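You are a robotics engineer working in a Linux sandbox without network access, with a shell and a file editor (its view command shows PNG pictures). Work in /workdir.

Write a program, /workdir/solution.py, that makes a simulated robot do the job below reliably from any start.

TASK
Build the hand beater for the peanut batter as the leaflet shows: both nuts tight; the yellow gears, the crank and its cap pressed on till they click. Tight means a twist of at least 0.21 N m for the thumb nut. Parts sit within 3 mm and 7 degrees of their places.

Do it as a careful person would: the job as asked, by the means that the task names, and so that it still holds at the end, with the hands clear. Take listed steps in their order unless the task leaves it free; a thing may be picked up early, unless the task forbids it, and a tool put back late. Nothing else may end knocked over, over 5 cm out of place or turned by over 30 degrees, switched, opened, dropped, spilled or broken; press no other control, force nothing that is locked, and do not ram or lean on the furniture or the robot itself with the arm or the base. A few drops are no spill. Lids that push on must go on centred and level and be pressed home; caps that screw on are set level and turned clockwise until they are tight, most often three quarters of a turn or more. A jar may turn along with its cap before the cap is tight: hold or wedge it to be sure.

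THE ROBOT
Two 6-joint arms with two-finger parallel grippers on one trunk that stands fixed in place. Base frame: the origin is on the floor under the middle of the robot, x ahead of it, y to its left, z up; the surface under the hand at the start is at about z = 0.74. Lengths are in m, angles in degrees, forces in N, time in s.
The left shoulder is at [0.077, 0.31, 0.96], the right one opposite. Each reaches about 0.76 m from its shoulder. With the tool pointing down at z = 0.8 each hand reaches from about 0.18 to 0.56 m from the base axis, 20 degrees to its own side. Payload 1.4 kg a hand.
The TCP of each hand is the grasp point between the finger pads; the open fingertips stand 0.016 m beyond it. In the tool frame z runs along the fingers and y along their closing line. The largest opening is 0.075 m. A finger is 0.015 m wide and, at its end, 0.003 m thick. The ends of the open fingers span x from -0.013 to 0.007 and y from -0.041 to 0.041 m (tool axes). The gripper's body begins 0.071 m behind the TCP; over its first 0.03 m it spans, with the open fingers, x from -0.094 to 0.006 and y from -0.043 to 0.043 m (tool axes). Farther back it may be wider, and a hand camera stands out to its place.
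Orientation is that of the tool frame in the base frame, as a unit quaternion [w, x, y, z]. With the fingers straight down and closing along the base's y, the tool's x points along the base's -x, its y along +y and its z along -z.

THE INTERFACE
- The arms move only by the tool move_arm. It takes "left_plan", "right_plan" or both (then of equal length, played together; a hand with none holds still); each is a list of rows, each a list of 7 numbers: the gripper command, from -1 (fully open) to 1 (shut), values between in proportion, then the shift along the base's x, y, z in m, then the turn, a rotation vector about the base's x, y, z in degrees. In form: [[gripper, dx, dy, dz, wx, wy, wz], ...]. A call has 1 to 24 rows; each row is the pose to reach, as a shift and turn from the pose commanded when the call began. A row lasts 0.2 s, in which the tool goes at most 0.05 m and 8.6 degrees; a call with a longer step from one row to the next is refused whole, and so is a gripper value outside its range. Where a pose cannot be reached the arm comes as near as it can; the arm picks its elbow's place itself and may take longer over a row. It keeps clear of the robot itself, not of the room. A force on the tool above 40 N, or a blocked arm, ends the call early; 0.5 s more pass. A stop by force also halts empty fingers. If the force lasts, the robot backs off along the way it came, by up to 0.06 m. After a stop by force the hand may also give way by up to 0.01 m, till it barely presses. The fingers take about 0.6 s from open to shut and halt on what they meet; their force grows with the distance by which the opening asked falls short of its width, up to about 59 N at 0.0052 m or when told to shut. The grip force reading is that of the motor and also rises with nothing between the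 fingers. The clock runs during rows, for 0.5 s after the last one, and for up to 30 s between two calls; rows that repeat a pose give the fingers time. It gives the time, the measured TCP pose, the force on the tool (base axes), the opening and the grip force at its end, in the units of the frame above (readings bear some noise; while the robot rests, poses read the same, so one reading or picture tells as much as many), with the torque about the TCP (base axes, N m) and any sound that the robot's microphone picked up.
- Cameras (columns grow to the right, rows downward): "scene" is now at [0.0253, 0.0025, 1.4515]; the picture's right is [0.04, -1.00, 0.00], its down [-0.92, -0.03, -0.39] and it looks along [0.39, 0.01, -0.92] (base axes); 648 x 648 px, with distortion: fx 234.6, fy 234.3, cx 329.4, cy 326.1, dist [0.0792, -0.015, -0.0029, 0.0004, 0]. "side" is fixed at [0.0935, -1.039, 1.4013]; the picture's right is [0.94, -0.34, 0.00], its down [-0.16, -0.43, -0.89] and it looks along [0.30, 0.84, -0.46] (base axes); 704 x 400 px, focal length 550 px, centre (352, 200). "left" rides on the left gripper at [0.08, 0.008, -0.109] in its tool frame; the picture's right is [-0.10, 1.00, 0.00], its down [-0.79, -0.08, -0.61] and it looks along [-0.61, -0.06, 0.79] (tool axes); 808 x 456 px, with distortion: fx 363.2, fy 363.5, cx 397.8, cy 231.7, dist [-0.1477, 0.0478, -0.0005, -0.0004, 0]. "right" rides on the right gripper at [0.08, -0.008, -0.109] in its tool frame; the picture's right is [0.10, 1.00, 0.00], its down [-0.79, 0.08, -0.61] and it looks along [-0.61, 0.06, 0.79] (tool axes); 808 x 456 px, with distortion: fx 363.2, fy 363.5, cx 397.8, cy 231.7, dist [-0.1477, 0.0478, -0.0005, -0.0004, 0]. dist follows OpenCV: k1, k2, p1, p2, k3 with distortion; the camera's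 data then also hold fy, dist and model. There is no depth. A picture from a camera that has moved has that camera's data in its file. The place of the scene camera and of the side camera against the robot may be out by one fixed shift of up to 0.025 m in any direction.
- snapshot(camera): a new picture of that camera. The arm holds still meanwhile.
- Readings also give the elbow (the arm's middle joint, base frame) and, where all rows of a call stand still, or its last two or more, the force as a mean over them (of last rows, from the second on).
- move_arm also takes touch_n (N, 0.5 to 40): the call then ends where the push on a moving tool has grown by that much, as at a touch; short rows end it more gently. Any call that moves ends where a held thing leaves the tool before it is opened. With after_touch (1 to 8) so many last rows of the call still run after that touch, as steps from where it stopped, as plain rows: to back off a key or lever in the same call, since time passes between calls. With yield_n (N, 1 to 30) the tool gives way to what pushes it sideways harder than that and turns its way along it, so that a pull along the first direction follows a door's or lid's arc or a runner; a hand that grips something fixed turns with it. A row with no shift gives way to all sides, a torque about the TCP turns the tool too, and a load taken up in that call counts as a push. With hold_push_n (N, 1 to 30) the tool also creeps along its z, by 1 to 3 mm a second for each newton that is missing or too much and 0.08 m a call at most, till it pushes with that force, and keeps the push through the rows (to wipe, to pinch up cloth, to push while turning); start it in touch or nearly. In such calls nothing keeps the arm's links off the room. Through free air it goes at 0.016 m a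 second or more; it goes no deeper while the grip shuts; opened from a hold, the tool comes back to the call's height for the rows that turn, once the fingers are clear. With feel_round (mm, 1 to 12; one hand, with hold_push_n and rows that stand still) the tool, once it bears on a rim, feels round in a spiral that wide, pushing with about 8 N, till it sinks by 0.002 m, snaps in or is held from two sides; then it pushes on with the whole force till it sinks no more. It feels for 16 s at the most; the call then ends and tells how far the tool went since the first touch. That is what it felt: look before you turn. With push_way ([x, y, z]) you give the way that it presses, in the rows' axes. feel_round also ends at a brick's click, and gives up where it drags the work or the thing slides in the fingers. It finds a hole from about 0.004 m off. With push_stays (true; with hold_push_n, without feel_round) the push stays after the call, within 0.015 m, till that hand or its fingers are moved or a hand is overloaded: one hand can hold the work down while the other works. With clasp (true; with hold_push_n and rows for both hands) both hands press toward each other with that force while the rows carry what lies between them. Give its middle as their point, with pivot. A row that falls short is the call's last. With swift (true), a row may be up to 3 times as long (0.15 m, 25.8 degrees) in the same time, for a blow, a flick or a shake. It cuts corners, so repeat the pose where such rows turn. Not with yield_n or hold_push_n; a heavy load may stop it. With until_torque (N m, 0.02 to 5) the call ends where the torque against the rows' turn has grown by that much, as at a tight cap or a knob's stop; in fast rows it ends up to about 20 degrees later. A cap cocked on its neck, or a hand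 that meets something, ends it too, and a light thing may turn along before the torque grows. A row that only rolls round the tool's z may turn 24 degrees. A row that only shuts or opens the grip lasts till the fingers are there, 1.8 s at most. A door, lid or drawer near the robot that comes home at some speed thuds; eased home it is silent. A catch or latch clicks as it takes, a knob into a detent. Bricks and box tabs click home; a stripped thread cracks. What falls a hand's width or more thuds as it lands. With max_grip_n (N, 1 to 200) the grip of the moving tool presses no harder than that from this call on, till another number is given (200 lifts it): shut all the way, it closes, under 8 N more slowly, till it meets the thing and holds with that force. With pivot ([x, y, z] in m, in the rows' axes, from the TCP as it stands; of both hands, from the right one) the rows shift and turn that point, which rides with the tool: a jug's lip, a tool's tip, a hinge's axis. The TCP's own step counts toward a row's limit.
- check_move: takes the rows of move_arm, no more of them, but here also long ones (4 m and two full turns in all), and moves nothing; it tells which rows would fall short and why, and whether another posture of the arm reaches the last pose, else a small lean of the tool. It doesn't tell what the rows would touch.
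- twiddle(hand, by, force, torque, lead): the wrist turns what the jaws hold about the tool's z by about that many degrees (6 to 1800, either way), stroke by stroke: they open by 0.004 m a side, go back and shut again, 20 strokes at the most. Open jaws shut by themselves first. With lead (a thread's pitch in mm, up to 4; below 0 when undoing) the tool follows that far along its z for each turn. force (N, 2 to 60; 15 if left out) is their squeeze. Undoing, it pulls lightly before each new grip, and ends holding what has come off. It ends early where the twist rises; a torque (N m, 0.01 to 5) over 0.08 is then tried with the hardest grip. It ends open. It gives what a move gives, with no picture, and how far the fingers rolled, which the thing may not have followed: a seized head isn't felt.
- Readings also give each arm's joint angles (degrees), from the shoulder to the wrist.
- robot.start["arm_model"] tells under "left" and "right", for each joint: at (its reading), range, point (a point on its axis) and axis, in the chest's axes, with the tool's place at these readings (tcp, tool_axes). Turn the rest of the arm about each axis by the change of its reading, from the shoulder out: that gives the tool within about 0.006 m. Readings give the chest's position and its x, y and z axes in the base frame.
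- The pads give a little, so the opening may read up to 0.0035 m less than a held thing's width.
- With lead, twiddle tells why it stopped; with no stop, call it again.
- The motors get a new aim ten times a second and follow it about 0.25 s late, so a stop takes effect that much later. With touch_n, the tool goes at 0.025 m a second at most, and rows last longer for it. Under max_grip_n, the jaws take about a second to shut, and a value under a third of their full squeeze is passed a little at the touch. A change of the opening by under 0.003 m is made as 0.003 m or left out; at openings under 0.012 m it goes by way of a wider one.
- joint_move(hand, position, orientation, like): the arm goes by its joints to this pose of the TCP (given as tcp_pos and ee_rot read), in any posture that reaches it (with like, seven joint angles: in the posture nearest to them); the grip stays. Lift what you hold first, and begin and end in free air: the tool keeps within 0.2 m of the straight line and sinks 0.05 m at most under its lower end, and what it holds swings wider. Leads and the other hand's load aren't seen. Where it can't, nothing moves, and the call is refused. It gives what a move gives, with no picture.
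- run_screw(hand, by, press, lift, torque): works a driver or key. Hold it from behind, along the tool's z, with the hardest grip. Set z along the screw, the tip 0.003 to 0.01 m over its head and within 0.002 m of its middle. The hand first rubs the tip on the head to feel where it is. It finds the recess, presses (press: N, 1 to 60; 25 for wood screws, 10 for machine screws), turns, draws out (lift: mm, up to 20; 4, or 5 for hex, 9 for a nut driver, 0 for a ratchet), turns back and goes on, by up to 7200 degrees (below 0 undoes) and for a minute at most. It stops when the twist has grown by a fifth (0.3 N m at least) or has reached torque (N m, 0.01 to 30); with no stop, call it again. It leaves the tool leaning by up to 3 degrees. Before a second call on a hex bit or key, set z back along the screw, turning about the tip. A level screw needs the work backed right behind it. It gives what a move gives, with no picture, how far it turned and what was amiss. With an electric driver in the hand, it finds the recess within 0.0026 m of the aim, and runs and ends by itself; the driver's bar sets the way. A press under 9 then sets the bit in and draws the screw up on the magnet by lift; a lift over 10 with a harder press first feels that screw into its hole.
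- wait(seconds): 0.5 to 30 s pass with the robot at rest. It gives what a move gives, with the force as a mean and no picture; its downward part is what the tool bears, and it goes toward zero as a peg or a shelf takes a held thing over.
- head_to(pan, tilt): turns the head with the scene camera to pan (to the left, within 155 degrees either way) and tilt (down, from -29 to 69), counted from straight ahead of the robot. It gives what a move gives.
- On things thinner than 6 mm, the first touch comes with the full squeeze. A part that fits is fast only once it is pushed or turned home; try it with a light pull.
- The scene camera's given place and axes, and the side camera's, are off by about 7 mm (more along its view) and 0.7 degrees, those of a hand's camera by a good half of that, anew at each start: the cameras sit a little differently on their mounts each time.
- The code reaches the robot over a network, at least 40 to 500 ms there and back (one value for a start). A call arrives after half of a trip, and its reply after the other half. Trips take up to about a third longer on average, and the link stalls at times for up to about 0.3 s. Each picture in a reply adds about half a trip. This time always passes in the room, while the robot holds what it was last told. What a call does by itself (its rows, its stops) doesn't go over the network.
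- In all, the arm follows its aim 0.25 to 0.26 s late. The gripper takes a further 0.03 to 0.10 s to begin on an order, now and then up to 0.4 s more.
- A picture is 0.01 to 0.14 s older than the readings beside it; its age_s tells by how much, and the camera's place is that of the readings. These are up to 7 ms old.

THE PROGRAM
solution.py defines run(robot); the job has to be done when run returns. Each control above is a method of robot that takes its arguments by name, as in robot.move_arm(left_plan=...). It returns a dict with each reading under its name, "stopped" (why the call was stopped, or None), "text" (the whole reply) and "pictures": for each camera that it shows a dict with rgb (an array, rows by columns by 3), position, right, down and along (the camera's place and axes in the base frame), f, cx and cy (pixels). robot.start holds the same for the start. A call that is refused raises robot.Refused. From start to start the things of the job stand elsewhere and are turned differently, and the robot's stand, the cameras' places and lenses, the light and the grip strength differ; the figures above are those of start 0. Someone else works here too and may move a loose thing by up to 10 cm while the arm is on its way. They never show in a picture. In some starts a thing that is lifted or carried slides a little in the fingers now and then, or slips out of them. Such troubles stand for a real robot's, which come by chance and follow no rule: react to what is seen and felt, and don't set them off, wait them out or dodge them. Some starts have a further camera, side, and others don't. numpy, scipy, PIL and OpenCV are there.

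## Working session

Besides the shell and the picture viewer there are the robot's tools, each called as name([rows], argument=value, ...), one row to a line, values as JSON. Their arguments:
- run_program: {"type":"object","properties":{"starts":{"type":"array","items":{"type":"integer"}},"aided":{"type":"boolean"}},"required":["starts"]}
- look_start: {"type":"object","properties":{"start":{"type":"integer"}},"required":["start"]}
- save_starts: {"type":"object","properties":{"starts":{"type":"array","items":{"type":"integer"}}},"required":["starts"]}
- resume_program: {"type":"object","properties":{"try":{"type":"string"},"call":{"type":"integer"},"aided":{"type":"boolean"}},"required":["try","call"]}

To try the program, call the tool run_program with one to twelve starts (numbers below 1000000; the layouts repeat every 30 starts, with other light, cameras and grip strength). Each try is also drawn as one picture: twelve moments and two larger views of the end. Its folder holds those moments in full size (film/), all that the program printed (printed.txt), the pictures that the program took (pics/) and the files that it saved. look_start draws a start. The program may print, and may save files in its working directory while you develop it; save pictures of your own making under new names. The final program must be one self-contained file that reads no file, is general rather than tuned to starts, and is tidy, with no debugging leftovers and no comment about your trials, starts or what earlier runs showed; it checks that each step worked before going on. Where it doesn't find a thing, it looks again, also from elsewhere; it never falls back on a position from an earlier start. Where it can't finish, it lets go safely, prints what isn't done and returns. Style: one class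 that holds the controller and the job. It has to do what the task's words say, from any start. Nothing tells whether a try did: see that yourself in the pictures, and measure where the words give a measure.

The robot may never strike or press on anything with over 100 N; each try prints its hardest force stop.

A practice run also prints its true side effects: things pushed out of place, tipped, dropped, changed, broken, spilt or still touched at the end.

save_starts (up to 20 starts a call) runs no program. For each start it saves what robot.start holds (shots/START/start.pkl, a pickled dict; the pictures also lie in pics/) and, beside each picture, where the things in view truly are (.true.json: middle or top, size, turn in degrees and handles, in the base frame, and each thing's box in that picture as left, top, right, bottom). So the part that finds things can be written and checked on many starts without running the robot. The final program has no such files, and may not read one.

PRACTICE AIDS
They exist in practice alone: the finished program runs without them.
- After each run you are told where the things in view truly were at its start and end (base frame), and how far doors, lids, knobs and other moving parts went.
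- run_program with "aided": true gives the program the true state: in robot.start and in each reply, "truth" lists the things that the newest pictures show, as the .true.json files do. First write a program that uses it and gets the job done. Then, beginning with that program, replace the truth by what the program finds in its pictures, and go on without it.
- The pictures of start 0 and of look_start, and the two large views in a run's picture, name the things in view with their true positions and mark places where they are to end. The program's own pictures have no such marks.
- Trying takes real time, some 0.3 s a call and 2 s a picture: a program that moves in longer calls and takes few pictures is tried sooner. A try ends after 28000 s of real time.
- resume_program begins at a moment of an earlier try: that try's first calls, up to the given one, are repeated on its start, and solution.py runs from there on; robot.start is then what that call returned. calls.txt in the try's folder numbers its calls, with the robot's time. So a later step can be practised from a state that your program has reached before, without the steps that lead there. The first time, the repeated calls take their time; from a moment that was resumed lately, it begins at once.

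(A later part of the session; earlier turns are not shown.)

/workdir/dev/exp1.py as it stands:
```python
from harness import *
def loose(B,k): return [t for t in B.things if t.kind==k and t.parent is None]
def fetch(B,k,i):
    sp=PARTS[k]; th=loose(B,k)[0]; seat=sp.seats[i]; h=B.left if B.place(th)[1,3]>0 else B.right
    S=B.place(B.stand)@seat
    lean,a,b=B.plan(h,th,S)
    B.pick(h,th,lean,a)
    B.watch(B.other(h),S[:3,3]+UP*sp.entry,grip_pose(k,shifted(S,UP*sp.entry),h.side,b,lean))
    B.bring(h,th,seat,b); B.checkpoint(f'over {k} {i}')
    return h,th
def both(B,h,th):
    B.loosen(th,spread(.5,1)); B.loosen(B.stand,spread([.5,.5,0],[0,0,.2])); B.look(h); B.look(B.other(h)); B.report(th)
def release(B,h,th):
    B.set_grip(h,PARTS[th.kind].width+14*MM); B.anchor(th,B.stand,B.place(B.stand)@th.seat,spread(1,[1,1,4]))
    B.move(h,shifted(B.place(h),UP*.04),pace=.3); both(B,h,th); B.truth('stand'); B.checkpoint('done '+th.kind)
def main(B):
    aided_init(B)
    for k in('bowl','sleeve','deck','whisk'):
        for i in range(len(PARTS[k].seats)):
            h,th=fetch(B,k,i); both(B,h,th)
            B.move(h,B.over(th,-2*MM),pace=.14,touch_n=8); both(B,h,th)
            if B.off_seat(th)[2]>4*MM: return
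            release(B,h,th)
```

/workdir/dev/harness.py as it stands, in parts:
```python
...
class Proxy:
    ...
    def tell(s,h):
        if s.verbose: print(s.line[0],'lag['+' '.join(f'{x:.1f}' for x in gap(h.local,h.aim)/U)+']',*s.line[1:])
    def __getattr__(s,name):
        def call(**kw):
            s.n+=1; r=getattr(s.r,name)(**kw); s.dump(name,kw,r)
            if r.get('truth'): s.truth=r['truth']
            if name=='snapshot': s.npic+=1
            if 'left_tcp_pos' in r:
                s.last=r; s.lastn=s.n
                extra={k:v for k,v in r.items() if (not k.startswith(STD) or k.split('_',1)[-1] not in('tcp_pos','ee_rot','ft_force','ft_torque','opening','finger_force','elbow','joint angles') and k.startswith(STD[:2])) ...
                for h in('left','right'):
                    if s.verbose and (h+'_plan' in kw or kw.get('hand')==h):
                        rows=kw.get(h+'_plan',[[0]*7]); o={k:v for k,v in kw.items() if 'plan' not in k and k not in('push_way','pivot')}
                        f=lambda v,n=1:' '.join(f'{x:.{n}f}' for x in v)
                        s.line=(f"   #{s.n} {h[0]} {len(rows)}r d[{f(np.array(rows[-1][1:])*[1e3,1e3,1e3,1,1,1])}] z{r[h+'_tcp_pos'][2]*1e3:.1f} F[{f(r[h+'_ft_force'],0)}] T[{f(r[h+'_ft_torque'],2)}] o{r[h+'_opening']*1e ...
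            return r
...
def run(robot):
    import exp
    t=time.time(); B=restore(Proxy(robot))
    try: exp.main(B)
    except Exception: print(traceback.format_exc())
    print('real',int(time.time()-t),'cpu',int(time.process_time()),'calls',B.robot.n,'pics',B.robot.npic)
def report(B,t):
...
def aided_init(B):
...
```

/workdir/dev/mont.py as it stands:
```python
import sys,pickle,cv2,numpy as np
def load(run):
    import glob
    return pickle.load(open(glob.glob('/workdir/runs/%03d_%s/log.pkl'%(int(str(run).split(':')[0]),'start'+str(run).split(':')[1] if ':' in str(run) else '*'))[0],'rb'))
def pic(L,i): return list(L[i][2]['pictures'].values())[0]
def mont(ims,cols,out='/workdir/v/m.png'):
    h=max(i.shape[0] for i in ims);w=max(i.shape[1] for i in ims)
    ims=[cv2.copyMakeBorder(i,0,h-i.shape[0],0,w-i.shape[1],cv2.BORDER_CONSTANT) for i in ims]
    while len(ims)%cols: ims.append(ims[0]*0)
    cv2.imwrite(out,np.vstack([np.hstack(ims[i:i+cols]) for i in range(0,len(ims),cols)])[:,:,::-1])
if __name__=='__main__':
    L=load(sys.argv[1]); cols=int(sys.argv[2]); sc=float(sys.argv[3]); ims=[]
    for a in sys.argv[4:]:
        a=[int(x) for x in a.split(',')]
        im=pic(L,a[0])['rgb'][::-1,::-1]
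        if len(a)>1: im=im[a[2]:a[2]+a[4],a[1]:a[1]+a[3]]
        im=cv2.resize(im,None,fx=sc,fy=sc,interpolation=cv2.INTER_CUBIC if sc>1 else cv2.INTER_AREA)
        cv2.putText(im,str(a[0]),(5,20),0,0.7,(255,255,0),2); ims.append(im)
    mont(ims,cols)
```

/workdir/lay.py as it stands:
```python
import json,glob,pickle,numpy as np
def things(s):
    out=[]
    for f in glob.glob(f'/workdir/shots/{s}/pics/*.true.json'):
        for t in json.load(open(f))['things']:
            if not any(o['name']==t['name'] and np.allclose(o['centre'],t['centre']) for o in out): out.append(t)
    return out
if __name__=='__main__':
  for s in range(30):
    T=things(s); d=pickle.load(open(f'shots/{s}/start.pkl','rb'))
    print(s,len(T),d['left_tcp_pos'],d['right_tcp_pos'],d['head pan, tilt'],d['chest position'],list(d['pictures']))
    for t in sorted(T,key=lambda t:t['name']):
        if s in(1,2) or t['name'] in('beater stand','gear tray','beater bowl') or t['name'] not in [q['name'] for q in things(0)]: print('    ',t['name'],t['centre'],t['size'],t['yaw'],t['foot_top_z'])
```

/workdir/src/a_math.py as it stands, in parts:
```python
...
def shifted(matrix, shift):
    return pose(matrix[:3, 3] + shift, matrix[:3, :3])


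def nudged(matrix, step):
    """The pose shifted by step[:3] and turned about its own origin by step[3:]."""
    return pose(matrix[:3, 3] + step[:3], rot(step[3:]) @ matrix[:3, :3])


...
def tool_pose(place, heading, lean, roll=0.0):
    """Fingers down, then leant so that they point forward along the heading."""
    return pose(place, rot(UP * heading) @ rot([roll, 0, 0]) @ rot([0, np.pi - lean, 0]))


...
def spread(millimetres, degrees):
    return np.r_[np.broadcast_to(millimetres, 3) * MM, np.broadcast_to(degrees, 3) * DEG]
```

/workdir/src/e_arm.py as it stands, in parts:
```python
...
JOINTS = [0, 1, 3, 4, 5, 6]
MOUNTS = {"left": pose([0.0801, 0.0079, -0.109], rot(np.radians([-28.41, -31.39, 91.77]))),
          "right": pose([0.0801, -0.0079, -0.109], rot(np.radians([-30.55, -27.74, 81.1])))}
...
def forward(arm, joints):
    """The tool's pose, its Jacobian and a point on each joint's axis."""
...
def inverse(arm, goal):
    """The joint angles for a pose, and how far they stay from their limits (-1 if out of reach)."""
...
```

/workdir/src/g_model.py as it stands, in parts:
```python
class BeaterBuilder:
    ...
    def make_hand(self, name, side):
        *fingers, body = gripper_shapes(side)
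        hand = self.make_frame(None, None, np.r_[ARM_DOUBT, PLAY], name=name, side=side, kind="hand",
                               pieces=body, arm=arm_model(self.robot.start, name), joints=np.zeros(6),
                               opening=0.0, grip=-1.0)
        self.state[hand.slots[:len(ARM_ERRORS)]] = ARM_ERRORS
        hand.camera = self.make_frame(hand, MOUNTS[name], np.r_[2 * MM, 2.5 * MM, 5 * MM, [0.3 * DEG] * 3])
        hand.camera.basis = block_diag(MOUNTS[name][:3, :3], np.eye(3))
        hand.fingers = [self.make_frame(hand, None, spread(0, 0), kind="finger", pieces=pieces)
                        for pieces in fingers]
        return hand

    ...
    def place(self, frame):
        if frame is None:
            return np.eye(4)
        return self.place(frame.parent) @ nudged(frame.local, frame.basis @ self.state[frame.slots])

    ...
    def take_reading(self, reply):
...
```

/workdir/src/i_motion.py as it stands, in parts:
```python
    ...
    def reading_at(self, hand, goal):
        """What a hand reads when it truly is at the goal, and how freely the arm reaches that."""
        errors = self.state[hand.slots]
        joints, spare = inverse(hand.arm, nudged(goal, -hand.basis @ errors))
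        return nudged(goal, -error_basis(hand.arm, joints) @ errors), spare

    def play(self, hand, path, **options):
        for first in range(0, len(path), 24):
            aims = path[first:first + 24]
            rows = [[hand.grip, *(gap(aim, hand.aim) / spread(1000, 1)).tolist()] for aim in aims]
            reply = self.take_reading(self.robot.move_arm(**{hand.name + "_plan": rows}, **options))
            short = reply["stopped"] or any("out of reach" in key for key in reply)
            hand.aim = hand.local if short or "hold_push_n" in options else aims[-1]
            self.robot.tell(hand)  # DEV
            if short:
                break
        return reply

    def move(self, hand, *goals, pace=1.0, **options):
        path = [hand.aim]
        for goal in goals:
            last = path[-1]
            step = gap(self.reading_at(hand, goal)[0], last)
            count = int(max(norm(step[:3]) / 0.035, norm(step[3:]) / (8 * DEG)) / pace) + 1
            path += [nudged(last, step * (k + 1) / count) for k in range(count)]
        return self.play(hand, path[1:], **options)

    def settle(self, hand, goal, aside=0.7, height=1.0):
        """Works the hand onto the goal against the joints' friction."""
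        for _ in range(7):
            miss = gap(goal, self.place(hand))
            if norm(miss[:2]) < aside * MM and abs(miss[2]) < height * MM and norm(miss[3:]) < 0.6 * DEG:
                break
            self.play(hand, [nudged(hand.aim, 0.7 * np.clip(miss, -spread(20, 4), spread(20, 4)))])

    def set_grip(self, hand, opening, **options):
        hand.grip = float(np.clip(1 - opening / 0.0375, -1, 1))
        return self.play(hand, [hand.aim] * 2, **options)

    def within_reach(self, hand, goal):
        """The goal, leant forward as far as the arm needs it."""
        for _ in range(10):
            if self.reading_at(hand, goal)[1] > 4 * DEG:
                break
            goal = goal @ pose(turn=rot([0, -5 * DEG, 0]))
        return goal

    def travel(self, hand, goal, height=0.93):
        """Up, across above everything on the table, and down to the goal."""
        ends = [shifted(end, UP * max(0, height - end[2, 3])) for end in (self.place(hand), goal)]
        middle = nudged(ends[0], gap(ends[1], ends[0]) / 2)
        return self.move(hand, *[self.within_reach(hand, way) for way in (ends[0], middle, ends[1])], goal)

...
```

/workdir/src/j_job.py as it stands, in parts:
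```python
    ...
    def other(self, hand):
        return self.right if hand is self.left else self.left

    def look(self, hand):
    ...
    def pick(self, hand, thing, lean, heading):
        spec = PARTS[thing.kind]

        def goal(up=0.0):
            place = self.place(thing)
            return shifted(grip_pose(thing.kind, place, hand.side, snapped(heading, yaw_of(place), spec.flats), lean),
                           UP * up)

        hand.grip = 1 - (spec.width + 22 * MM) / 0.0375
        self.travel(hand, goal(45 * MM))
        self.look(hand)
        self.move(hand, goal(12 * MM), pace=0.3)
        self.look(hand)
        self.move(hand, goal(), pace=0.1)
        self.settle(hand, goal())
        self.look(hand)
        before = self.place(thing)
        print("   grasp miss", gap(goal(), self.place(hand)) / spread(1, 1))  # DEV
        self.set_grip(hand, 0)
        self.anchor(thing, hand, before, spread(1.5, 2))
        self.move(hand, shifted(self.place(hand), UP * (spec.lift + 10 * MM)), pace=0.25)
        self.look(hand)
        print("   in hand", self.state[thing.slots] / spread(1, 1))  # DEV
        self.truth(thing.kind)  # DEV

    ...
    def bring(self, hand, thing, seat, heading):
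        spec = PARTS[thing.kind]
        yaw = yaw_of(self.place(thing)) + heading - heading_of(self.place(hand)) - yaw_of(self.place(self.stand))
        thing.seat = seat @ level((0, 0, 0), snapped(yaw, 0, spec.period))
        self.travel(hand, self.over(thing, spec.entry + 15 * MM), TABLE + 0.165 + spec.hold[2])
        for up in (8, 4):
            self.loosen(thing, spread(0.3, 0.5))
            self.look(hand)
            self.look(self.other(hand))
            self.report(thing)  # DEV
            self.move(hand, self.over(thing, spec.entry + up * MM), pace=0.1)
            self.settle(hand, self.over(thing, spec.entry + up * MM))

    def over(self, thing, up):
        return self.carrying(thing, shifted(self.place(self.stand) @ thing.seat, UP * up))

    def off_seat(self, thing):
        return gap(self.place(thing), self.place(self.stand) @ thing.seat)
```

run_program(starts=[0], aided=true)

```text
start 0: the program ran to its end; ended at 323 s after 151 calls; force stops 0; side effects: beat stand is still touched; picture: runs/009_start0/film.png
truly, at the start (base frame, m): beater stand middle [0.506, 0.018, 0.808], turned -82.0 degrees; beater bowl middle [0.412, 0.319, 0.778], turned -89.0 degrees; gear deck middle [0.608, -0.248, 0.771], turned -91.0 degrees; spacer sleeve middle [0.508, 0.215, 0.781], turned -89.0 degrees; beater whisk middle [0.598, 0.281, 0.795], turned -89.0 degrees; spacer sleeve middle [0.448, 0.215, 0.781], turned -89.0 degrees; beater whisk middle [0.598, 0.216, 0.795], turned -89.0 degrees; large gear middle [0.465, -0.182, 0.778], turned -91.0 degrees; gear bridge middle [0.533, -0.247, 0.767], turned -91.0 degrees; small gear middle [0.391, -0.171, 0.758], turned -91.0 degrees; thumb nut middle [0.389, -0.311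, 0.755], turned -91.0 degrees; small gear middle [0.39, -0.241, 0.758], turned -91.0 degrees; thumb nut middle [0.388, -0.371, 0.755], turned -91.0 degrees; beater crank middle [0.464, -0.29, 0.767], turned -91.0 degrees; hub cap middle [0.463, -0.372, 0.755], turned -91.0 degrees; gear tray middle [0.499, -0.267, 0.749], turned -91.0 degrees
truly, at the end (base frame, m): beater stand middle [0.506, 0.018, 0.808], turned -82.0 degrees; beater bowl middle [0.412, 0.319, 0.778], turned -89.0 degrees; gear deck middle [0.608, -0.248, 0.771], turned -91.0 degrees; spacer sleeve middle [0.508, 0.215, 0.781], turned -89.0 degrees; beater whisk middle [0.598, 0.281, 0.795], turned -89.0 degrees; spacer sleeve middle [0.448, 0.215, 0.781], turned -89.0 degrees; beater whisk middle [0.598, 0.216, 0.795], turned -89.0 degrees; large gear middle [0.465, -0.182, 0.778], turned -91.0 degrees; gear bridge middle [0.533, -0.247, 0.767], turned -91.0 degrees; small gear middle [0.391, -0.171, 0.758], turned -91.0 degrees; thumb nut middle [0.389, -0.311, 0.755], turned -91.0 degrees; small gear middle [0.39, -0.241, 0.758], turned -91.0 degrees; thumb nut middle [0.388, -0.371, 0.755], turned -91.0 degrees; beater crank middle [0.464, -0.29, 0.767], turned -91.0 degrees; hub cap middle [0.463, -0.372, 0.755], turned -91.0 degrees; whisk tray middle [0.487, 0.315, 0.778], turned -89.0 degrees
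 T[-0.12 0.01 0.04] o0.0/45 lag[12.5 5.6 28.8 1.1 -3.2 -0.2]  
   #129 r 4r d[0.0 0.0 0.0 -0.0 -6.0 -0.0] z772.4 F[-0 -1 8] T[0.02 0.15 0.00] o0.0/46 lag[10.0 6.5 28.5 1.4 -2.1 -0.0]  
   #131 r 4r d[0.0 0.0 0.0 -0.1 3.0 3.0] z772.0 F[-10 -6 7] T[0.06 -0.13 -0.10] o0.0/45 lag[11.4 5.8 28.1 1.3 -3.1 -0.3]  
   #133 r 4r d[0.0 0.0 0.0 0.0 0.0 -6.0] z772.4 F[-4 -4 7] T[0.07 0.01 0.06] o0.0/45 lag[11.2 7.0 28.5 2.1 -2.8 0.2]  
   #135 r 4r d[0.0 0.0 0.0 -0.0 0.0 3.0] z772.5 F[-3 -1 7] T[-0.09 0.11 -0.02] o0.0/45 lag[11.6 6.7 28.6 1.5 -2.8 -0.4]  
[ 0.31  0.2   0.59 -0.12 -0.11 -0.01]
   #138 r 4r d[0.0 0.0 -15.0 0.0 0.0 0.0] z771.6 F[-6 -4 13] T[-0.08 0.12 -0.01] o0.0/45 lag[12.1 7.4 42.7 1.6 -3.0 -0.4]  
   #140 r 4r d[0.0 0.0 -15.0 0.0 0.0 0.0] z770.7 F[-8 -5 16] T[-0.12 0.13 -0.04] o0.0/45 lag[17.3 10.2 56.8 1.9 -4.2 -0.2]  
   #142 r 4r d[0.0 0.0 65.0 0.0 0.0 0.0] z774.7 F[5 4 -3] T[0.04 -0.13 -0.04] o0.0/45 lag[3.9 -1.3 -4.2 -0.2 -1.0 -0.0]  
   #144 r 20r d[0.0 0.0 0.0 0.0 0.0 0.0] z772.3 F[-3 -2 8] T[-0.12 0.15 0.02] o0.0/45 lag[0.0 0.0 0.0 0.0 0.0 0.0] {'hold_push_n': 8} 
[ 6.67  1.87 -1.59  0.42 -1.74 -0.02] clock: 306.9
left_tcp_pos: [0.3811, 0.2906, 0.9686]
left_ee_rot: [0.156, 0.254, 0.954, -0.035]
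left_ft_force: [-0.1, 0.8, 0.8]
left_mean force: [0.03, -0.04, 0.03]
left_ft_torque: [0.02, 0.05, 0.0]
left_opening: 0.075
left_finger_force: 0.1
left_joint angles: [1.1, 3.8, 0.0, 102.8, 56.8, 81.9, -27.6
   #145 r 1r d[0.0 0.0 0.0 0.0 0.0 0.0] z772.3 F[-5 -2 8] T[-0.06 0.15 0.00] o0.0/45 lag[0.0 0.0 0.0 0.0 0.0 0.0]  
[ 6.67  1.87 -1.59  0.42 -1.74 -0.02]
   #146 r 4r d[-6.7 -1.9 6.6 -0.4 1.7 0.0] z772.3 F[-8 -7 5] T[0.07 -0.10 -0.04] o0.0/46 lag[6.5 1.7 -6.6 0.6 -1.1 0.0]  
   #148 r 20r d[0.0 0.0 0.0 0.0 0.0 0.0] z770.0 F[-9 -6 20] T[-0.08 0.19 0.02] o0.0/44 lag[0.0 0.0 0.0 0.0 0.0 0.0] {'hold_push_n': 20} 
[13.07  7.27 -3.89  1.28 -2.83  0.08] clock: 317.1
left_tcp_pos: [0.3811, 0.2905, 0.9686]
left_ee_rot: [0.156, 0.254, 0.954, -0.035]
left_ft_force: [-0.4, -0.6, -0.6]
left_mean force: [-0.14, 0.01, 0.15]
left_ft_torque: [-0.01, -0.01, -0.01]
left_opening: 0.075
left_finger_force: 0.0
left_joint angles: [1.1, 3.8, 0.0, 102.8, 56.8, 81.9,
   #149 r 1r d[0.0 0.0 0.0 0.0 0.0 0.0] z770.0 F[-9 -6 20] T[-0.06 0.28 0.02] o0.0/45 lag[0.1 0.0 0.0 0.0 0.0 0.0]  
[13.17  7.27 -3.89  1.28 -2.83  0.08]
   #150 r 4r d[-13.1 -7.3 8.9 -1.3 2.8 -0.1] z770.4 F[-7 -5 15] T[-0.09 -0.05 0.07] o0.0/45 lag[12.0 7.4 -8.5 1.6 -2.9 -0.2]  
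real 247 cpu 10 calls 151 pics 50
```

```bash
cd /workdir/dev; grep pred ../runs/009_start0/printed.txt; python3 - <<'E'
from lib import *
D=pickle.load(open('/workdir/runs/009_start0/D.pkl','rb'))
for d,dq,J,W,p,m in D: print((d/U).round(1),(dq/DEG).round(1),W[:3].round(1),(J.T@W).round(1),(p/U)[:3].round(1))
E
```

```text
none [-2.52 -4.99 -5.63  0.88  2.19 -1.46] [0.54 1.15 3.31 0.26 0.33 0.02] pred [0.51 0.34 0.7 ]
90/16/4 [-2.9  -4.03 -5.03  0.8   2.22 -1.49] [0.89 0.61 1.48 0.15 0.18 0.05] pred [0.68 0.52 0.66]
120/12/4 [-2.99 -4.32 -5.88  0.72  2.32 -1.57] [0.64 0.36 1.67 0.15 0.15 0.04] pred [0.66 0.67 0.58]
144/16/5z [-3.3  -4.53 -5.67  0.7   2.27 -1.53] [0.75 0.45 1.61 0.1  0.19 0.03] pred [0.8  1.01 0.6 ]
120/24/4z [-3.61 -5.04 -6.18  0.7   2.34 -1.55] [0.44 0.62 1.44 0.11 0.12 0.06] pred [0.82 0.93 0.48]
[-0.2  0.5 -4.2 -0.4 -0.1 -0.3] [ 0.2  0.7 -0.4 -0.1  0.6  0.2] [0.7 0.1 0.7] [-0.1 -0.5 -0.4 -0.2  0.1 -0.1] [ 0.2 -0.5  4.2]
[-0.8  0.4 -4.6 -0.3  0.2 -0.1] [ 0.1  0.7 -0.3 -0.   0.2  0.2] [ 0.8 -0.5  0.8] [-0.5 -0.4 -0.3 -0.1  0.1 -0.1] [ 0.8 -0.4 -0.4]
[-1.1  0.3 -9.3 -0.3  0.3 -0.1] [ 0.1  1.2 -0.2 -0.6  0.2  0.2] [-1.7 -1.4  2.8] [-0.  -1.  -0.1  0.3  0.  -0.1] [ 1.1 -0.3 -0.7]
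[ -2.9  -0.3 -14.1  -0.5   0.6  -0. ] [ 0.2  1.6  0.1 -0.8  0.1  0.2] [-0.5 -1.2  4.6] [-0.4 -2.2 -1.  -0.1  0.1 -0. ] [ 2.9  0.3 -0.9]
[ -3.   -0.5 -18.8  -0.5   0.7  -0. ] [ 0.1  2.2  0.1 -1.3  0.   0.2] [-4.5 -2.9  5.2] [ 0.1 -1.7  0.2  0.9  0.  -0. ] [ 3.   0.5 -1.2]
[ -6.3  -2.7 -28.4  -0.8   1.3  -0.1] [ 0.1  2.9  0.8 -2.1 -0.   0.3] [-6.1 -4.   8.9] [ 0.1 -3.4 -0.4  0.9  0.1 -0. ] [ 6.3  2.7 -1.6]
[ -3.9  -3.6 -28.3  -0.6   1.5  -0. ] [-0.2  3.1  0.3 -1.8 -0.4  0.1] [-4.8 -3.1  9.9] [ 0.1 -4.2 -1.2  0.5  0.2 -0.1] [ 9.9  3.6 -1.7]
[-13.8  -5.7 -28.4  -1.5   3.2  -0.2] [ 0.2  2.5  0.8  0.3 -0.4  0.7] [0.1 0.4 7. ] [ 0.2 -3.7 -2.2 -0.6  0.  -0.1] [ 7.8  5.7 -1.6]
[ -8.9  -1.1 -28.5  -0.7   2.3  -0.2] [ 0.3  3.1 -0.1 -0.6 -0.6  0.8] [-4.8 -4.8  7.8] [-0.6 -3.  -0.3  0.9  0.3 -0.2] [ 8.9  7.1 -1.5]
[-10.   -9.8 -28.3  -1.7   3.2   0. ] [-0.4  2.7  0.3  0.6 -0.7 -0. ] [-0.5  0.8  6.9] [ 0.5 -3.7 -2.2 -0.6  0.1  0. ] [10.   3.8 -1.7]
[ -9.8  -5.1 -22.5  -1.3   2.8  -0.1] [-0.   2.3 -0.1  1.  -0.6  0.5] [-4.6 -3.   5.3] [ 0.1 -1.9  0.   0.7  0.2 -0. ] [ 9.8  5.1 -1.5]
[-11.1  -6.1 -34.1  -1.3   2.9  -0.1] [-0.   3.4  0.6 -0.8 -0.7  0.5] [-3.4 -3.5 10.1] [-0.5 -4.6 -1.6  0.2  0.4 -0.1] [11.1  6.1 -1.9]
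[-11.5  -5.  -28.4  -0.3   3.3   0.1] [-0.2  2.5  1.  -0.6 -1.7  0.6] [-1.1  0.6  7.3] [ 0.6 -3.8 -2.1 -0.5  0.  -0. ] [11.5  5.  -1.6]
[-10.5  -7.4 -28.6  -2.    2.6   0. ] [ 0.1  2.7  0.5  0.  -0.   0.1] [-3.4 -3.2  7.5] [-0.3 -3.3 -0.9  0.4  0.2 -0. ] [10.5  7.4 -1.4]
[-12.1  -5.8 -28.6  -1.    3.1   0.1] [-0.   2.4  1.1 -0.4 -1.   0.4] [-3.7 -2.6  7.6] [ 0.  -3.3 -1.   0.4  0.2 -0.1] [12.1  5.8 -1.4]
[-10.   -6.4 -28.4  -1.4   2.1   0. ] [ 0.1  2.5  1.3 -1.1 -0.2  0.2] [-2.7 -0.9  7.9] [ 0.5 -3.7 -1.6 -0.1 -0.   0. ] [10.   6.4 -1.6]
[-11.6  -5.8 -28.5  -1.3   3.2   0.3] [-0.1  2.7  0.3  0.3 -1.   0.2] [-3.5 -2.5  7.9] [-0.1 -3.6 -1.2  0.2  0.3 -0. ] [11.6  5.8 -1.5]
[-11.3  -7.  -28.5  -2.1   2.8  -0.2] [0.2 2.9 0.1 0.7 0.1 0.4] [-3.2 -4.3  6.6] [-0.9 -2.7 -0.5  0.5  0.4 -0.2] [11.3  7.  -1.5]
[-11.7  -6.7 -28.6  -1.6   2.9   0.5] [-0.   2.5  0.9 -0.2 -0.7 -0.1] [-2.9 -1.8  6. ] [ 0.1 -2.6 -0.8  0.2  0.1  0. ] [11.7  6.7 -1.4]
[-12.3  -7.2 -42.7  -1.6   3.    0.4] [-0.   4.2  1.1 -1.9 -0.8 -0.1] [-5.3 -3.8 13.1] [-0.  -5.9 -2.   0.3  0.2 -0. ] [12.3  7.2 -2.3]
[-17.4 -10.1 -56.9  -1.9   4.2   0.2] [-0.   5.5  1.4 -2.4 -1.1  0.3] [-8.2 -4.8 16.1] [ 0.5 -7.  -2.1  0.7  0.2 -0.1] [17.4 10.1 -3.1]
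[-3.2  1.5  4.7  0.3  0.8 -0. ] [ 0.1 -0.5 -0.3  1.4 -0.6  0.5] [ 1.7  1.  -1.4] [-0.1  0.3 -0.3 -0.4  0.   0. ] [ 3.2 -1.5  0.3]
[-6.1 -2.4  6.4 -0.7  1.2 -0.1] [ 0.1 -1.  -0.1  2.6 -0.1  0.3] [-0.5  0.4  5.4] [ 0.4 -2.8 -1.5 -0.3 -0.  -0. ] [ 6.1  2.4 -1.4]
[-12.2  -7.4   8.3  -1.6   2.9   0.2] [ 0.  -1.7 -0.   5.  -0.5  0.1] [-5.  -3.4 13.8] [ 0.1 -6.4 -2.4  0.1  0.3 -0.2] [12.2  7.4 -3.3]
```

```bash
cd /workdir; python3 - <<'E'
s=open('src/i_motion.py').read()
a=s.index("    def play"); b=s.index("    def set_grip")
s=s[:a]+'''    def play(self, hand, path, **options):
        for first in range(0, len(path), 24):
            aims = path[first:first + 24]
            rows = [[hand.grip, *(gap(aim, hand.aim) / spread(1000, 1)).tolist()] for aim in aims]
            reply = self.take_reading(self.robot.move_arm(**{hand.name + "_plan": rows}, **options))
            short = reply["stopped"] or any("out of reach" in key for key in reply)
            hand.aim = hand.local if short else aims[-1]
            self.robot.tell(hand)  # DEV
            if short:
                break
        return reply

    def aim_for(self, hand, goal, push=np.zeros(6)):
        """The command under which the soft arm rests at the goal and bears there with this wrench."""
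        read = self.reading_at(hand, goal)[0]
        if push.any():
            joints = inverse(hand.arm, read)[0]
            read = forward(hand.arm, joints + push @ forward(hand.arm, joints)[1] / STIFFNESS)[0]
        return nudged(read, -hand.lag)

    def glide(self, hand, aims, pace, **options):
        path = [hand.aim]
        for aim in aims:
            last, step = path[-1], gap(aim, path[-1])
            count = int(max(norm(step[:3]) / 0.035, norm(step[3:]) / (8 * DEG)) / pace) + 1
            path += [nudged(last, step * (k + 1) / count) for k in range(count)]
        return self.play(hand, path[1:], **options)

    def move(self, hand, *goals, pace=1.0):
        """Goes through free air, and learns how far the hand rests from its command."""
        reply = self.glide(hand, [self.aim_for(hand, goal) for goal in goals], pace)
        hand.lag = np.clip((hand.lag + gap(hand.local, hand.aim)) / 2, -spread(12, 3), spread(12, 3))
        return reply

    def bear(self, hand, goal, force, pace=0.15):
        """Goes to where the hand meets something, and presses down on it."""
        return self.glide(hand, [self.aim_for(hand, goal, force * DOWN)], pace)

    def settle(self, hand, goal, aside=1.0, height=2.0):
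        for _ in range(5):
            self.move(hand, goal, pace=0.1)
            miss = gap(goal, self.place(hand))
            if norm(miss[:2]) < aside * MM and abs(miss[2]) < height * MM:
                break

'''+s[b:]
open('src/i_motion.py','w').write(s)
s=open('src/g_model.py').read()
s=s.replace("opening=0.0, grip=-1.0)","lag=np.zeros(6), opening=0.0, grip=-1.0)")
open('src/g_model.py','w').write(s)
s=open('src/e_arm.py').read()
s=s.replace("MOUNTS = {","STIFFNESS = np.array([80.0, 80, 80, 10, 10, 10])\nDOWN = -np.eye(6)[2]\nMOUNTS = {")
open('src/e_arm.py','w').write(s)
s=open('src/j_job.py').read()
s=s.replace("        self.move(hand, goal(), pace=0.1)\n        self.settle(hand, goal())","        self.settle(hand, goal(), 1.5, 1.2)")
s=s.replace("            self.move(hand, self.over(thing, spec.entry + up * MM), pace=0.1)\n","")
open('src/j_job.py','w').write(s)
s=open('dev/harness.py').read()
s=s.replace("'mean' not in k and","'mean' not in k and not k.startswith('stopped ') and")
open('dev/harness.py','w').write(s)
E
cat > dev/exp.py <<'E'
from harness import *
def main(B):
    aided_init(B); h=B.right; D=[]
    S=B.place(B.stand); h.grip=1
    g=tool_pose(S[:3,3]+[0,0,.0275],15*DEG,30*DEG); B.travel(h,shifted(g,UP*.01)); B.look(h); B.robot.verbose=False
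    for k4 in(40,20,13,10,8):
        STIFFNESS[3]=k4
        B.settle(h,shifted(g,UP*.008)); B.settle(h,shifted(g,UP*.004)); B.bear(h,g,2); p=h.local; print('k4',k4)
        for F in(8,16,24,25,24,2):
            r=B.bear(h,g,F); W=np.r_[r['right_ft_force'],r['right_ft_torque']]; J=forward(h.arm,h.joints)[1]
            print(F,(gap(h.local,p)/U).round(1),W[:3],((inverse(h.arm,h.aim)[0]-h.joints)/DEG).round(1)[1:5],(-W@J).round(1)[1:5],[k for k in r if 'reach' in k or 'stopped ' in k])
            if F==25: B.look(h); print(B.state[h.slots[-6:]]/U)
        B.bear(h,shifted(g,UP*.012),0)
E
```

```text
(no output)
```

run_program(starts=[0], aided=true)

```text
start 0: the program ran to its end; ended at 152 s after 86 calls; force stops 0; side effects: none; picture: runs/010_start0/film.png
truly, at the start (base frame, m): beater stand middle [0.506, 0.018, 0.808], turned -82.0 degrees; beater bowl middle [0.412, 0.319, 0.778], turned -89.0 degrees; gear deck middle [0.608, -0.248, 0.771], turned -91.0 degrees; spacer sleeve middle [0.508, 0.215, 0.781], turned -89.0 degrees; beater whisk middle [0.598, 0.281, 0.795], turned -89.0 degrees; spacer sleeve middle [0.448, 0.215, 0.781], turned -89.0 degrees; beater whisk middle [0.598, 0.216, 0.795], turned -89.0 degrees; large gear middle [0.465, -0.182, 0.778], turned -91.0 degrees; gear bridge middle [0.533, -0.247, 0.767], turned -91.0 degrees; small gear middle [0.391, -0.171, 0.758], turned -91.0 degrees; thumb nut middle [0.389, -0.311, 0.755], turned -91.0 degrees; small gear middle [0.39, -0.241, 0.758], turned -91.0 degrees; thumb nut middle [0.388, -0.371, 0.755], turned -91.0 degrees; beater crank middle [0.464, -0.29, 0.767], turned -91.0 degrees; hub cap middle [0.463, -0.372, 0.755], turned -91.0 degrees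; gear tray middle [0.499, -0.267, 0.749], turned -91.0 degrees
truly, at the end (base frame, m): beater stand middle [0.506, 0.018, 0.808], turned -82.0 degrees; beater bowl middle [0.412, 0.319, 0.778], turned -89.0 degrees; gear deck middle [0.608, -0.248, 0.771], turned -91.0 degrees; spacer sleeve middle [0.508, 0.215, 0.781], turned -89.0 degrees; beater whisk middle [0.598, 0.281, 0.795], turned -89.0 degrees; spacer sleeve middle [0.448, 0.215, 0.781], turned -89.0 degrees; beater whisk middle [0.598, 0.216, 0.795], turned -89.0 degrees; large gear middle [0.465, -0.182, 0.778], turned -91.0 degrees; gear bridge middle [0.533, -0.247, 0.767], turned -91.0 degrees; small gear middle [0.391, -0.171, 0.758], turned -91.0 degrees; thumb nut middle [0.389, -0.311, 0.755], turned -91.0 degrees; small gear middle [0.39, -0.241, 0.758], turned -91.0 degrees; thumb nut middle [0.388, -0.371, 0.755], turned -91.0 degrees; beater crank middle [0.464, -0.29, 0.767], turned -91.0 degrees; hub cap middle [0.463, -0.372, 0.755], turned -91.0 degrees; whisk tray middle [0.487, 0.315, 0.778], turned -89.0 degrees
1] []
25 [ -6.1  -1.1 -10.6  -0.6   1.6   0.6] [-5.1 -2.2 27.5] [ 9.2  5.   4.8 -1.8] [13.3  6.4  0.7 -0.3] []
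   #36 fit right sta19 whi10 whi1 tra19 tra12 fin56 fin48
[ 1.98  1.19  0.05  0.   -0.12 -0.05]
24 [-6.2 -0.1 -7.  -0.   0.7  0.6] [-3.6 -2.  25. ] [ 9.1  4.8  5.3 -1.9] [12.3  6.2  1.  -0.3] []
2 [-0.3  0.1 -0.1  0.3 -0.5  0.1] [-8.  -6.2  2.7] [ 1.1  0.4  0.6 -0.2] [-0.3 -2.4 -1.9 -0.2] []
k4 13
8 [-1.3  0.7 -1.   0.1  0.   0. ] [0.8 1.8 7.2] [ 3.4  0.5  3.  -0.8] [4.1 2.8 0.9 0.1] []
16 [-3.2  0.3 -3.5 -0.2  0.7  0.3] [-5.4 -2.4 15.3] [ 6.   2.7  5.1 -1.3] [ 7.   2.8 -0.1 -0.1] []
24 [-5.8 -2.5 -7.  -0.6  1.3  0.2] [-2.6 -0.5 23.3] [ 8.8  4.2  7.6 -2.1] [11.7  6.3  1.2 -0.2] []
25 [-5.5 -3.4 -7.5 -0.6  1.3  0.2] [-4.2 -2.8 24.2] [ 9.2  4.3  8.1 -2.2] [11.8  5.8  0.8 -0.4] []
   #53 fit right sta24 whi3 whi16 tra19 tra14 fin55 fin47
[ 2.5   1.32 -0.03  0.1  -0.15 -0.08]
24 [-7.  -1.4 -7.1 -0.5  1.2  0.4] [ 0.6  0.6 22.6] [ 8.7  4.3  7.8 -2.1] [12.   7.2  2.  -0.3] []
2 [-0.4 -1.6  0.7 -0.1  0.2 -0.3] [7.9 5.7 2. ] [ 1.  -0.1  0.1 -0.2] [ 2.7  3.7  2.3 -0. ] []
k4 10
8 [-0.8 -0.5 -1.4 -0.3  0.4 -0.1] [-4.6 -3.1  9.8] [ 3.5  1.9  2.6 -0.6] [ 4.1  1.2 -0.5 -0.2] []
16 [-3.6 -0.8 -3.8 -0.5  1.   0. ] [-2.7 -2.7 17.8] [ 6.5  3.4  5.9 -1.3] [ 8.6  4.1  0.5 -0.5] []
24 [-7.  -1.5 -7.4 -0.6  1.6  0.1] [ 1.5  2.2 25.3] [ 9.5  4.5  9.7 -1.9] [13.6  8.4  2.4 -0.2] []
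25 [-7.  -2.9 -8.8 -0.9  1.9  0.1] [-2.  -2.3 24.3] [ 9.6  5.   9.7 -2. ] [12.1  6.3  1.1 -0.5] []
   #69 fit right sta24 whi6 whi15 tra15 tra14 fin57 fin47
[ 2.77  1.43  0.46  0.13 -0.19 -0.11]
24 [-6.7 -2.2 -7.4 -0.8  1.7  0.1] [-0.1 -0.1 25.6] [ 9.3  5.   9.2 -2. ] [13.4  7.7  1.9 -0.4] []
2 [-0.6  1.6  0.5 -0.2 -0.  -0.1] [8.  5.2 3.5] [ 1.2  1.  -0.  -0.3] [ 3.4  4.   2.2 -0. ] []
k4 8
8 [-2.2  1.6 -1.5 -0.3  0.6  0.3] [1.5 1.  8.8] [ 3.3  1.9  3.1 -0.8] [ 4.8  3.1  0.9 -0.2] []
16 [-4.   0.1 -3.7 -0.5  1.   0.3] [ 0.2  0.9 15.9] [ 6.3  3.3  7.5 -1.5] [ 8.5  5.1  1.4 -0.1] []
24 [-8.4 -0.2 -7.4 -1.   2.   0.4] [-1.5 -2.8 23.5] [ 8.9  5.3 11.  -2.3] [11.8  6.2  1.2 -0.6] []
25 [-8.7 -0.1 -7.8 -1.1  2.1  0.5] [-1.4 -2.3 24.3] [ 9.2  5.6 11.5 -2.3] [12.4  6.6  1.3 -0.5] []
   #82 fit right sta26 whi6 whi17 tra19 tra19 fin57 fin50
[ 2.75  1.18 -0.11  0.25 -0.31 -0.19]
24 [-8.2  0.1 -7.2 -1.1  2.2  0.6] [ 1.9  2.2 23.4] [ 8.7  5.6 10.9 -2.1] [12.7  7.9  2.3 -0.3] []
2 [-0.7  0.7  0.2 -0.1  0.2  0.3] [-5.  -4.5  1.6] [ 1.4 -0.   0.7 -0.2] [-0.3 -1.6 -1.3 -0.2] []
real 139 cpu 4 calls 86 pics 9
```

```bash
cd /workdir; sed -n 8,30p runs/010_start0/printed.txt | cut -c1-170
```

```text
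k4 40
8 [-0.7 -0.3 -1.   0.3 -0.1 -0.1] [1.6 0.3 9.6] [ 3.9  0.3  1.8 -0.9] [ 5.3  3.4  1.  -0.2] []
16 [-0.8 -1.6 -3.2  0.1  0.4 -0.1] [-7.1 -6.6 17.4] [ 6.5  2.5  2.2 -1.6] [ 7.4  2.1 -0.9 -0.6] []
24 [-2.4 -1.6 -5.4 -0.1  0.7  0.4] [-5.5 -2.2 26.8] [ 9.4  4.1  3.2 -2.3] [13.   6.3  0.7 -0.3] []
25 [-3.7 -0.4 -6.7 -0.2  0.8  0.4] [-5.1 -3.2 26.7] [ 9.6  4.4  3.2 -2.5] [13.   6.2  0.6 -0.4] []
   #17 fit right sta16 sle6 whi14 whi2 tra21 tra16 rac16 fin57 fin47
[ 0.41  0.3  -0.06  0.01 -0.09  0.04]
24 [-3.3  0.6 -5.  -0.2  0.8  0.4] [-5.3 -3.9 26.8] [ 9.1  5.   2.4 -2.5] [12.8  5.9  0.4 -0.5] []
2 [-0.1 -0.1  0.2  0.1  0.  -0.1] [-3.8 -3.1  3.2] [ 1.3  0.   0.2 -0.4] [ 0.9 -0.5 -0.8 -0.1] []
k4 20
8 [-2.2  1.8 -1.8  0.1 -0.   0.4] [-2.4 -1.  11.6] [ 3.8  0.7  2.  -0.5] [ 5.6  2.6  0.2 -0. ] []
16 [-2.9  1.5 -3.4 -0.1  0.7  0.6] [-4.9 -2.2 17.6] [ 6.4  3.4  2.8 -1. ] [ 8.3  3.6  0.1 -0.1] []
24 [-5.4  0.  -6.9 -0.2  0.9  0.6] [-4.7 -1.1 25.6] [ 9.6  3.9  5.4 -1.8] [12.5  6.2  0.8 -0.1] []
25 [ -6.1  -1.1 -10.6  -0.6   1.6   0.6] [-5.1 -2.2 27.5] [ 9.2  5.   4.8 -1.8] [13.3  6.4  0.7 -0.3] []
   #36 fit right sta19 whi10 whi1 tra19 tra12 fin56 fin48
[ 1.98  1.19  0.05  0.   -0.12 -0.05]
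24 [-6.2 -0.1 -7.  -0.   0.7  0.6] [-3.6 -2.  25. ] [ 9.1  4.8  5.3 -1.9] [12.3  6.2  1.  -0.3] []
2 [-0.3  0.1 -0.1  0.3 -0.5  0.1] [-8.  -6.2  2.7] [ 1.1  0.4  0.6 -0.2] [-0.3 -2.4 -1.9 -0.2] []
k4 13
8 [-1.3  0.7 -1.   0.1  0.   0. ] [0.8 1.8 7.2] [ 3.4  0.5  3.  -0.8] [4.1 2.8 0.9 0.1] []
16 [-3.2  0.3 -3.5 -0.2  0.7  0.3] [-5.4 -2.4 15.3] [ 6.   2.7  5.1 -1.3] [ 7.   2.8 -0.1 -0.1] []
24 [-5.8 -2.5 -7.  -0.6  1.3  0.2] [-2.6 -0.5 23.3] [ 8.8  4.2  7.6 -2.1] [11.7  6.3  1.2 -0.2] []
25 [-5.5 -3.4 -7.5 -0.6  1.3  0.2] [-4.2 -2.8 24.2] [ 9.2  4.3  8.1 -2.2] [11.8  5.8  0.8 -0.4] []
```

```bash
cd /workdir; sed -i 's/\[80.0, 80, 80, 10, 10, 10\]/[77.0, 77, 72, 10, 9, 9]/' src/e_arm.py
cat >> src/j_job.py <<'E'

    def lower(self, hand, thing):
        entry = PARTS[thing.kind].entry
        for attempt in range(4):
            self.bear(hand, self.over(thing, max(entry - 6 * MM, 0)), 2, pace=0.07)
            print("   entry", self.off_seat(thing) / spread(1, 1))  # DEV
            if self.off_seat(thing)[2] < entry - 3.5 * MM:
                self.bear(hand, self.over(thing, 0), 2)
                print("   down", self.off_seat(thing) / spread(1, 1))  # DEV
                return True
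            self.bear(hand, self.over(thing, entry + 10 * MM), 0)
            self.look(hand)
            self.look(self.other(hand))
            self.settle(hand, self.over(thing, entry + 3 * MM))
        return False
E
python3 - <<'E'
s=open('/workdir/dev/exp1.py').read()
s=s.replace("B.move(h,B.over(th,-2*MM),pace=.14,touch_n=8); both","B.lower(h,th); both")
open('/workdir/dev/exp.py','w').write(s)
s=open('/workdir/dev/harness.py').read()
s=s.replace("    print('real',","    print('.\\n'*3+' '*3000); print('real',")
open('/workdir/dev/harness.py','w').write(s)
E
```

```text
(no output)
```

run_program(starts=[0], aided=true)

```text
start 0: the program ran to its end; ended at 172 s after 136 calls; force stops 0; side effects: beat sleeve1 is still touched; picture: runs/011_start0/film.png
truly, at the start (base frame, m): beater stand middle [0.506, 0.018, 0.808], turned -82.0 degrees; beater bowl middle [0.412, 0.319, 0.778], turned -89.0 degrees; gear deck middle [0.608, -0.248, 0.771], turned -91.0 degrees; spacer sleeve middle [0.508, 0.215, 0.781], turned -89.0 degrees; beater whisk middle [0.598, 0.281, 0.795], turned -89.0 degrees; spacer sleeve middle [0.448, 0.215, 0.781], turned -89.0 degrees; beater whisk middle [0.598, 0.216, 0.795], turned -89.0 degrees; large gear middle [0.465, -0.182, 0.778], turned -91.0 degrees; gear bridge middle [0.533, -0.247, 0.767], turned -91.0 degrees; small gear middle [0.391, -0.171, 0.758], turned -91.0 degrees; thumb nut middle [0.389, -0.311, 0.755], turned -91.0 degrees; small gear middle [0.39, -0.241, 0.758], turned -91.0 degrees; thumb nut middle [0.388, -0.371, 0.755], turned -91.0 degrees; beater crank middle [0.464, -0.29, 0.767], turned -91.0 degrees; hub cap middle [0.463, -0.372, 0.755], turned -91.0 degrees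; gear tray middle [0.499, -0.267, 0.749], turned -91.0 degrees
truly, at the end (base frame, m): beater stand middle [0.506, 0.018, 0.808], turned -82.0 degrees; beater bowl middle [0.504, 0.02, 0.782], turned -132.0 degrees; gear deck middle [0.608, -0.248, 0.771], turned -91.0 degrees; spacer sleeve middle [0.517, -0.06, 0.785], turned -135.0 degrees; beater whisk middle [0.597, 0.281, 0.795], turned -90.0 degrees; spacer sleeve middle [0.497, 0.106, 0.935], turned -156.0 degrees; beater whisk middle [0.598, 0.216, 0.795], turned -90.0 degrees; large gear middle [0.465, -0.182, 0.778], turned -91.0 degrees; gear bridge middle [0.533, -0.247, 0.767], turned -91.0 degrees; small gear middle [0.391, -0.171, 0.758], turned -91.0 degrees; thumb nut middle [0.389, -0.311, 0.755], turned -91.0 degrees; small gear middle [0.39, -0.241, 0.758], turned -91.0 degrees; thumb nut middle [0.388, -0.371, 0.755], turned -91.0 degrees; beater crank middle [0.464, -0.29, 0.767], turned -91.0 degrees; hub cap middle [0.463, -0.372, 0.755], turned -91.0 degrees; whisk tray middle [0.487, 0.315, 0.778], turned -90.0 degrees
                                                                                                                                                                                                                                                                                                                                                                                                                                                                                                                                                                                                                                                                                                                                                                                                                                                                                                                                                                                                                                                                                                                                                                                                                                                                                                                           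                                                                                                                                                                                                                                                                                                                                                                                                                                                                                                                                                                                                                                                                                                                                                                                                                                                                                                                                                                                                                                                                                                                                                                                                                                      
real 231 cpu 18 calls 136 pics 51
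```

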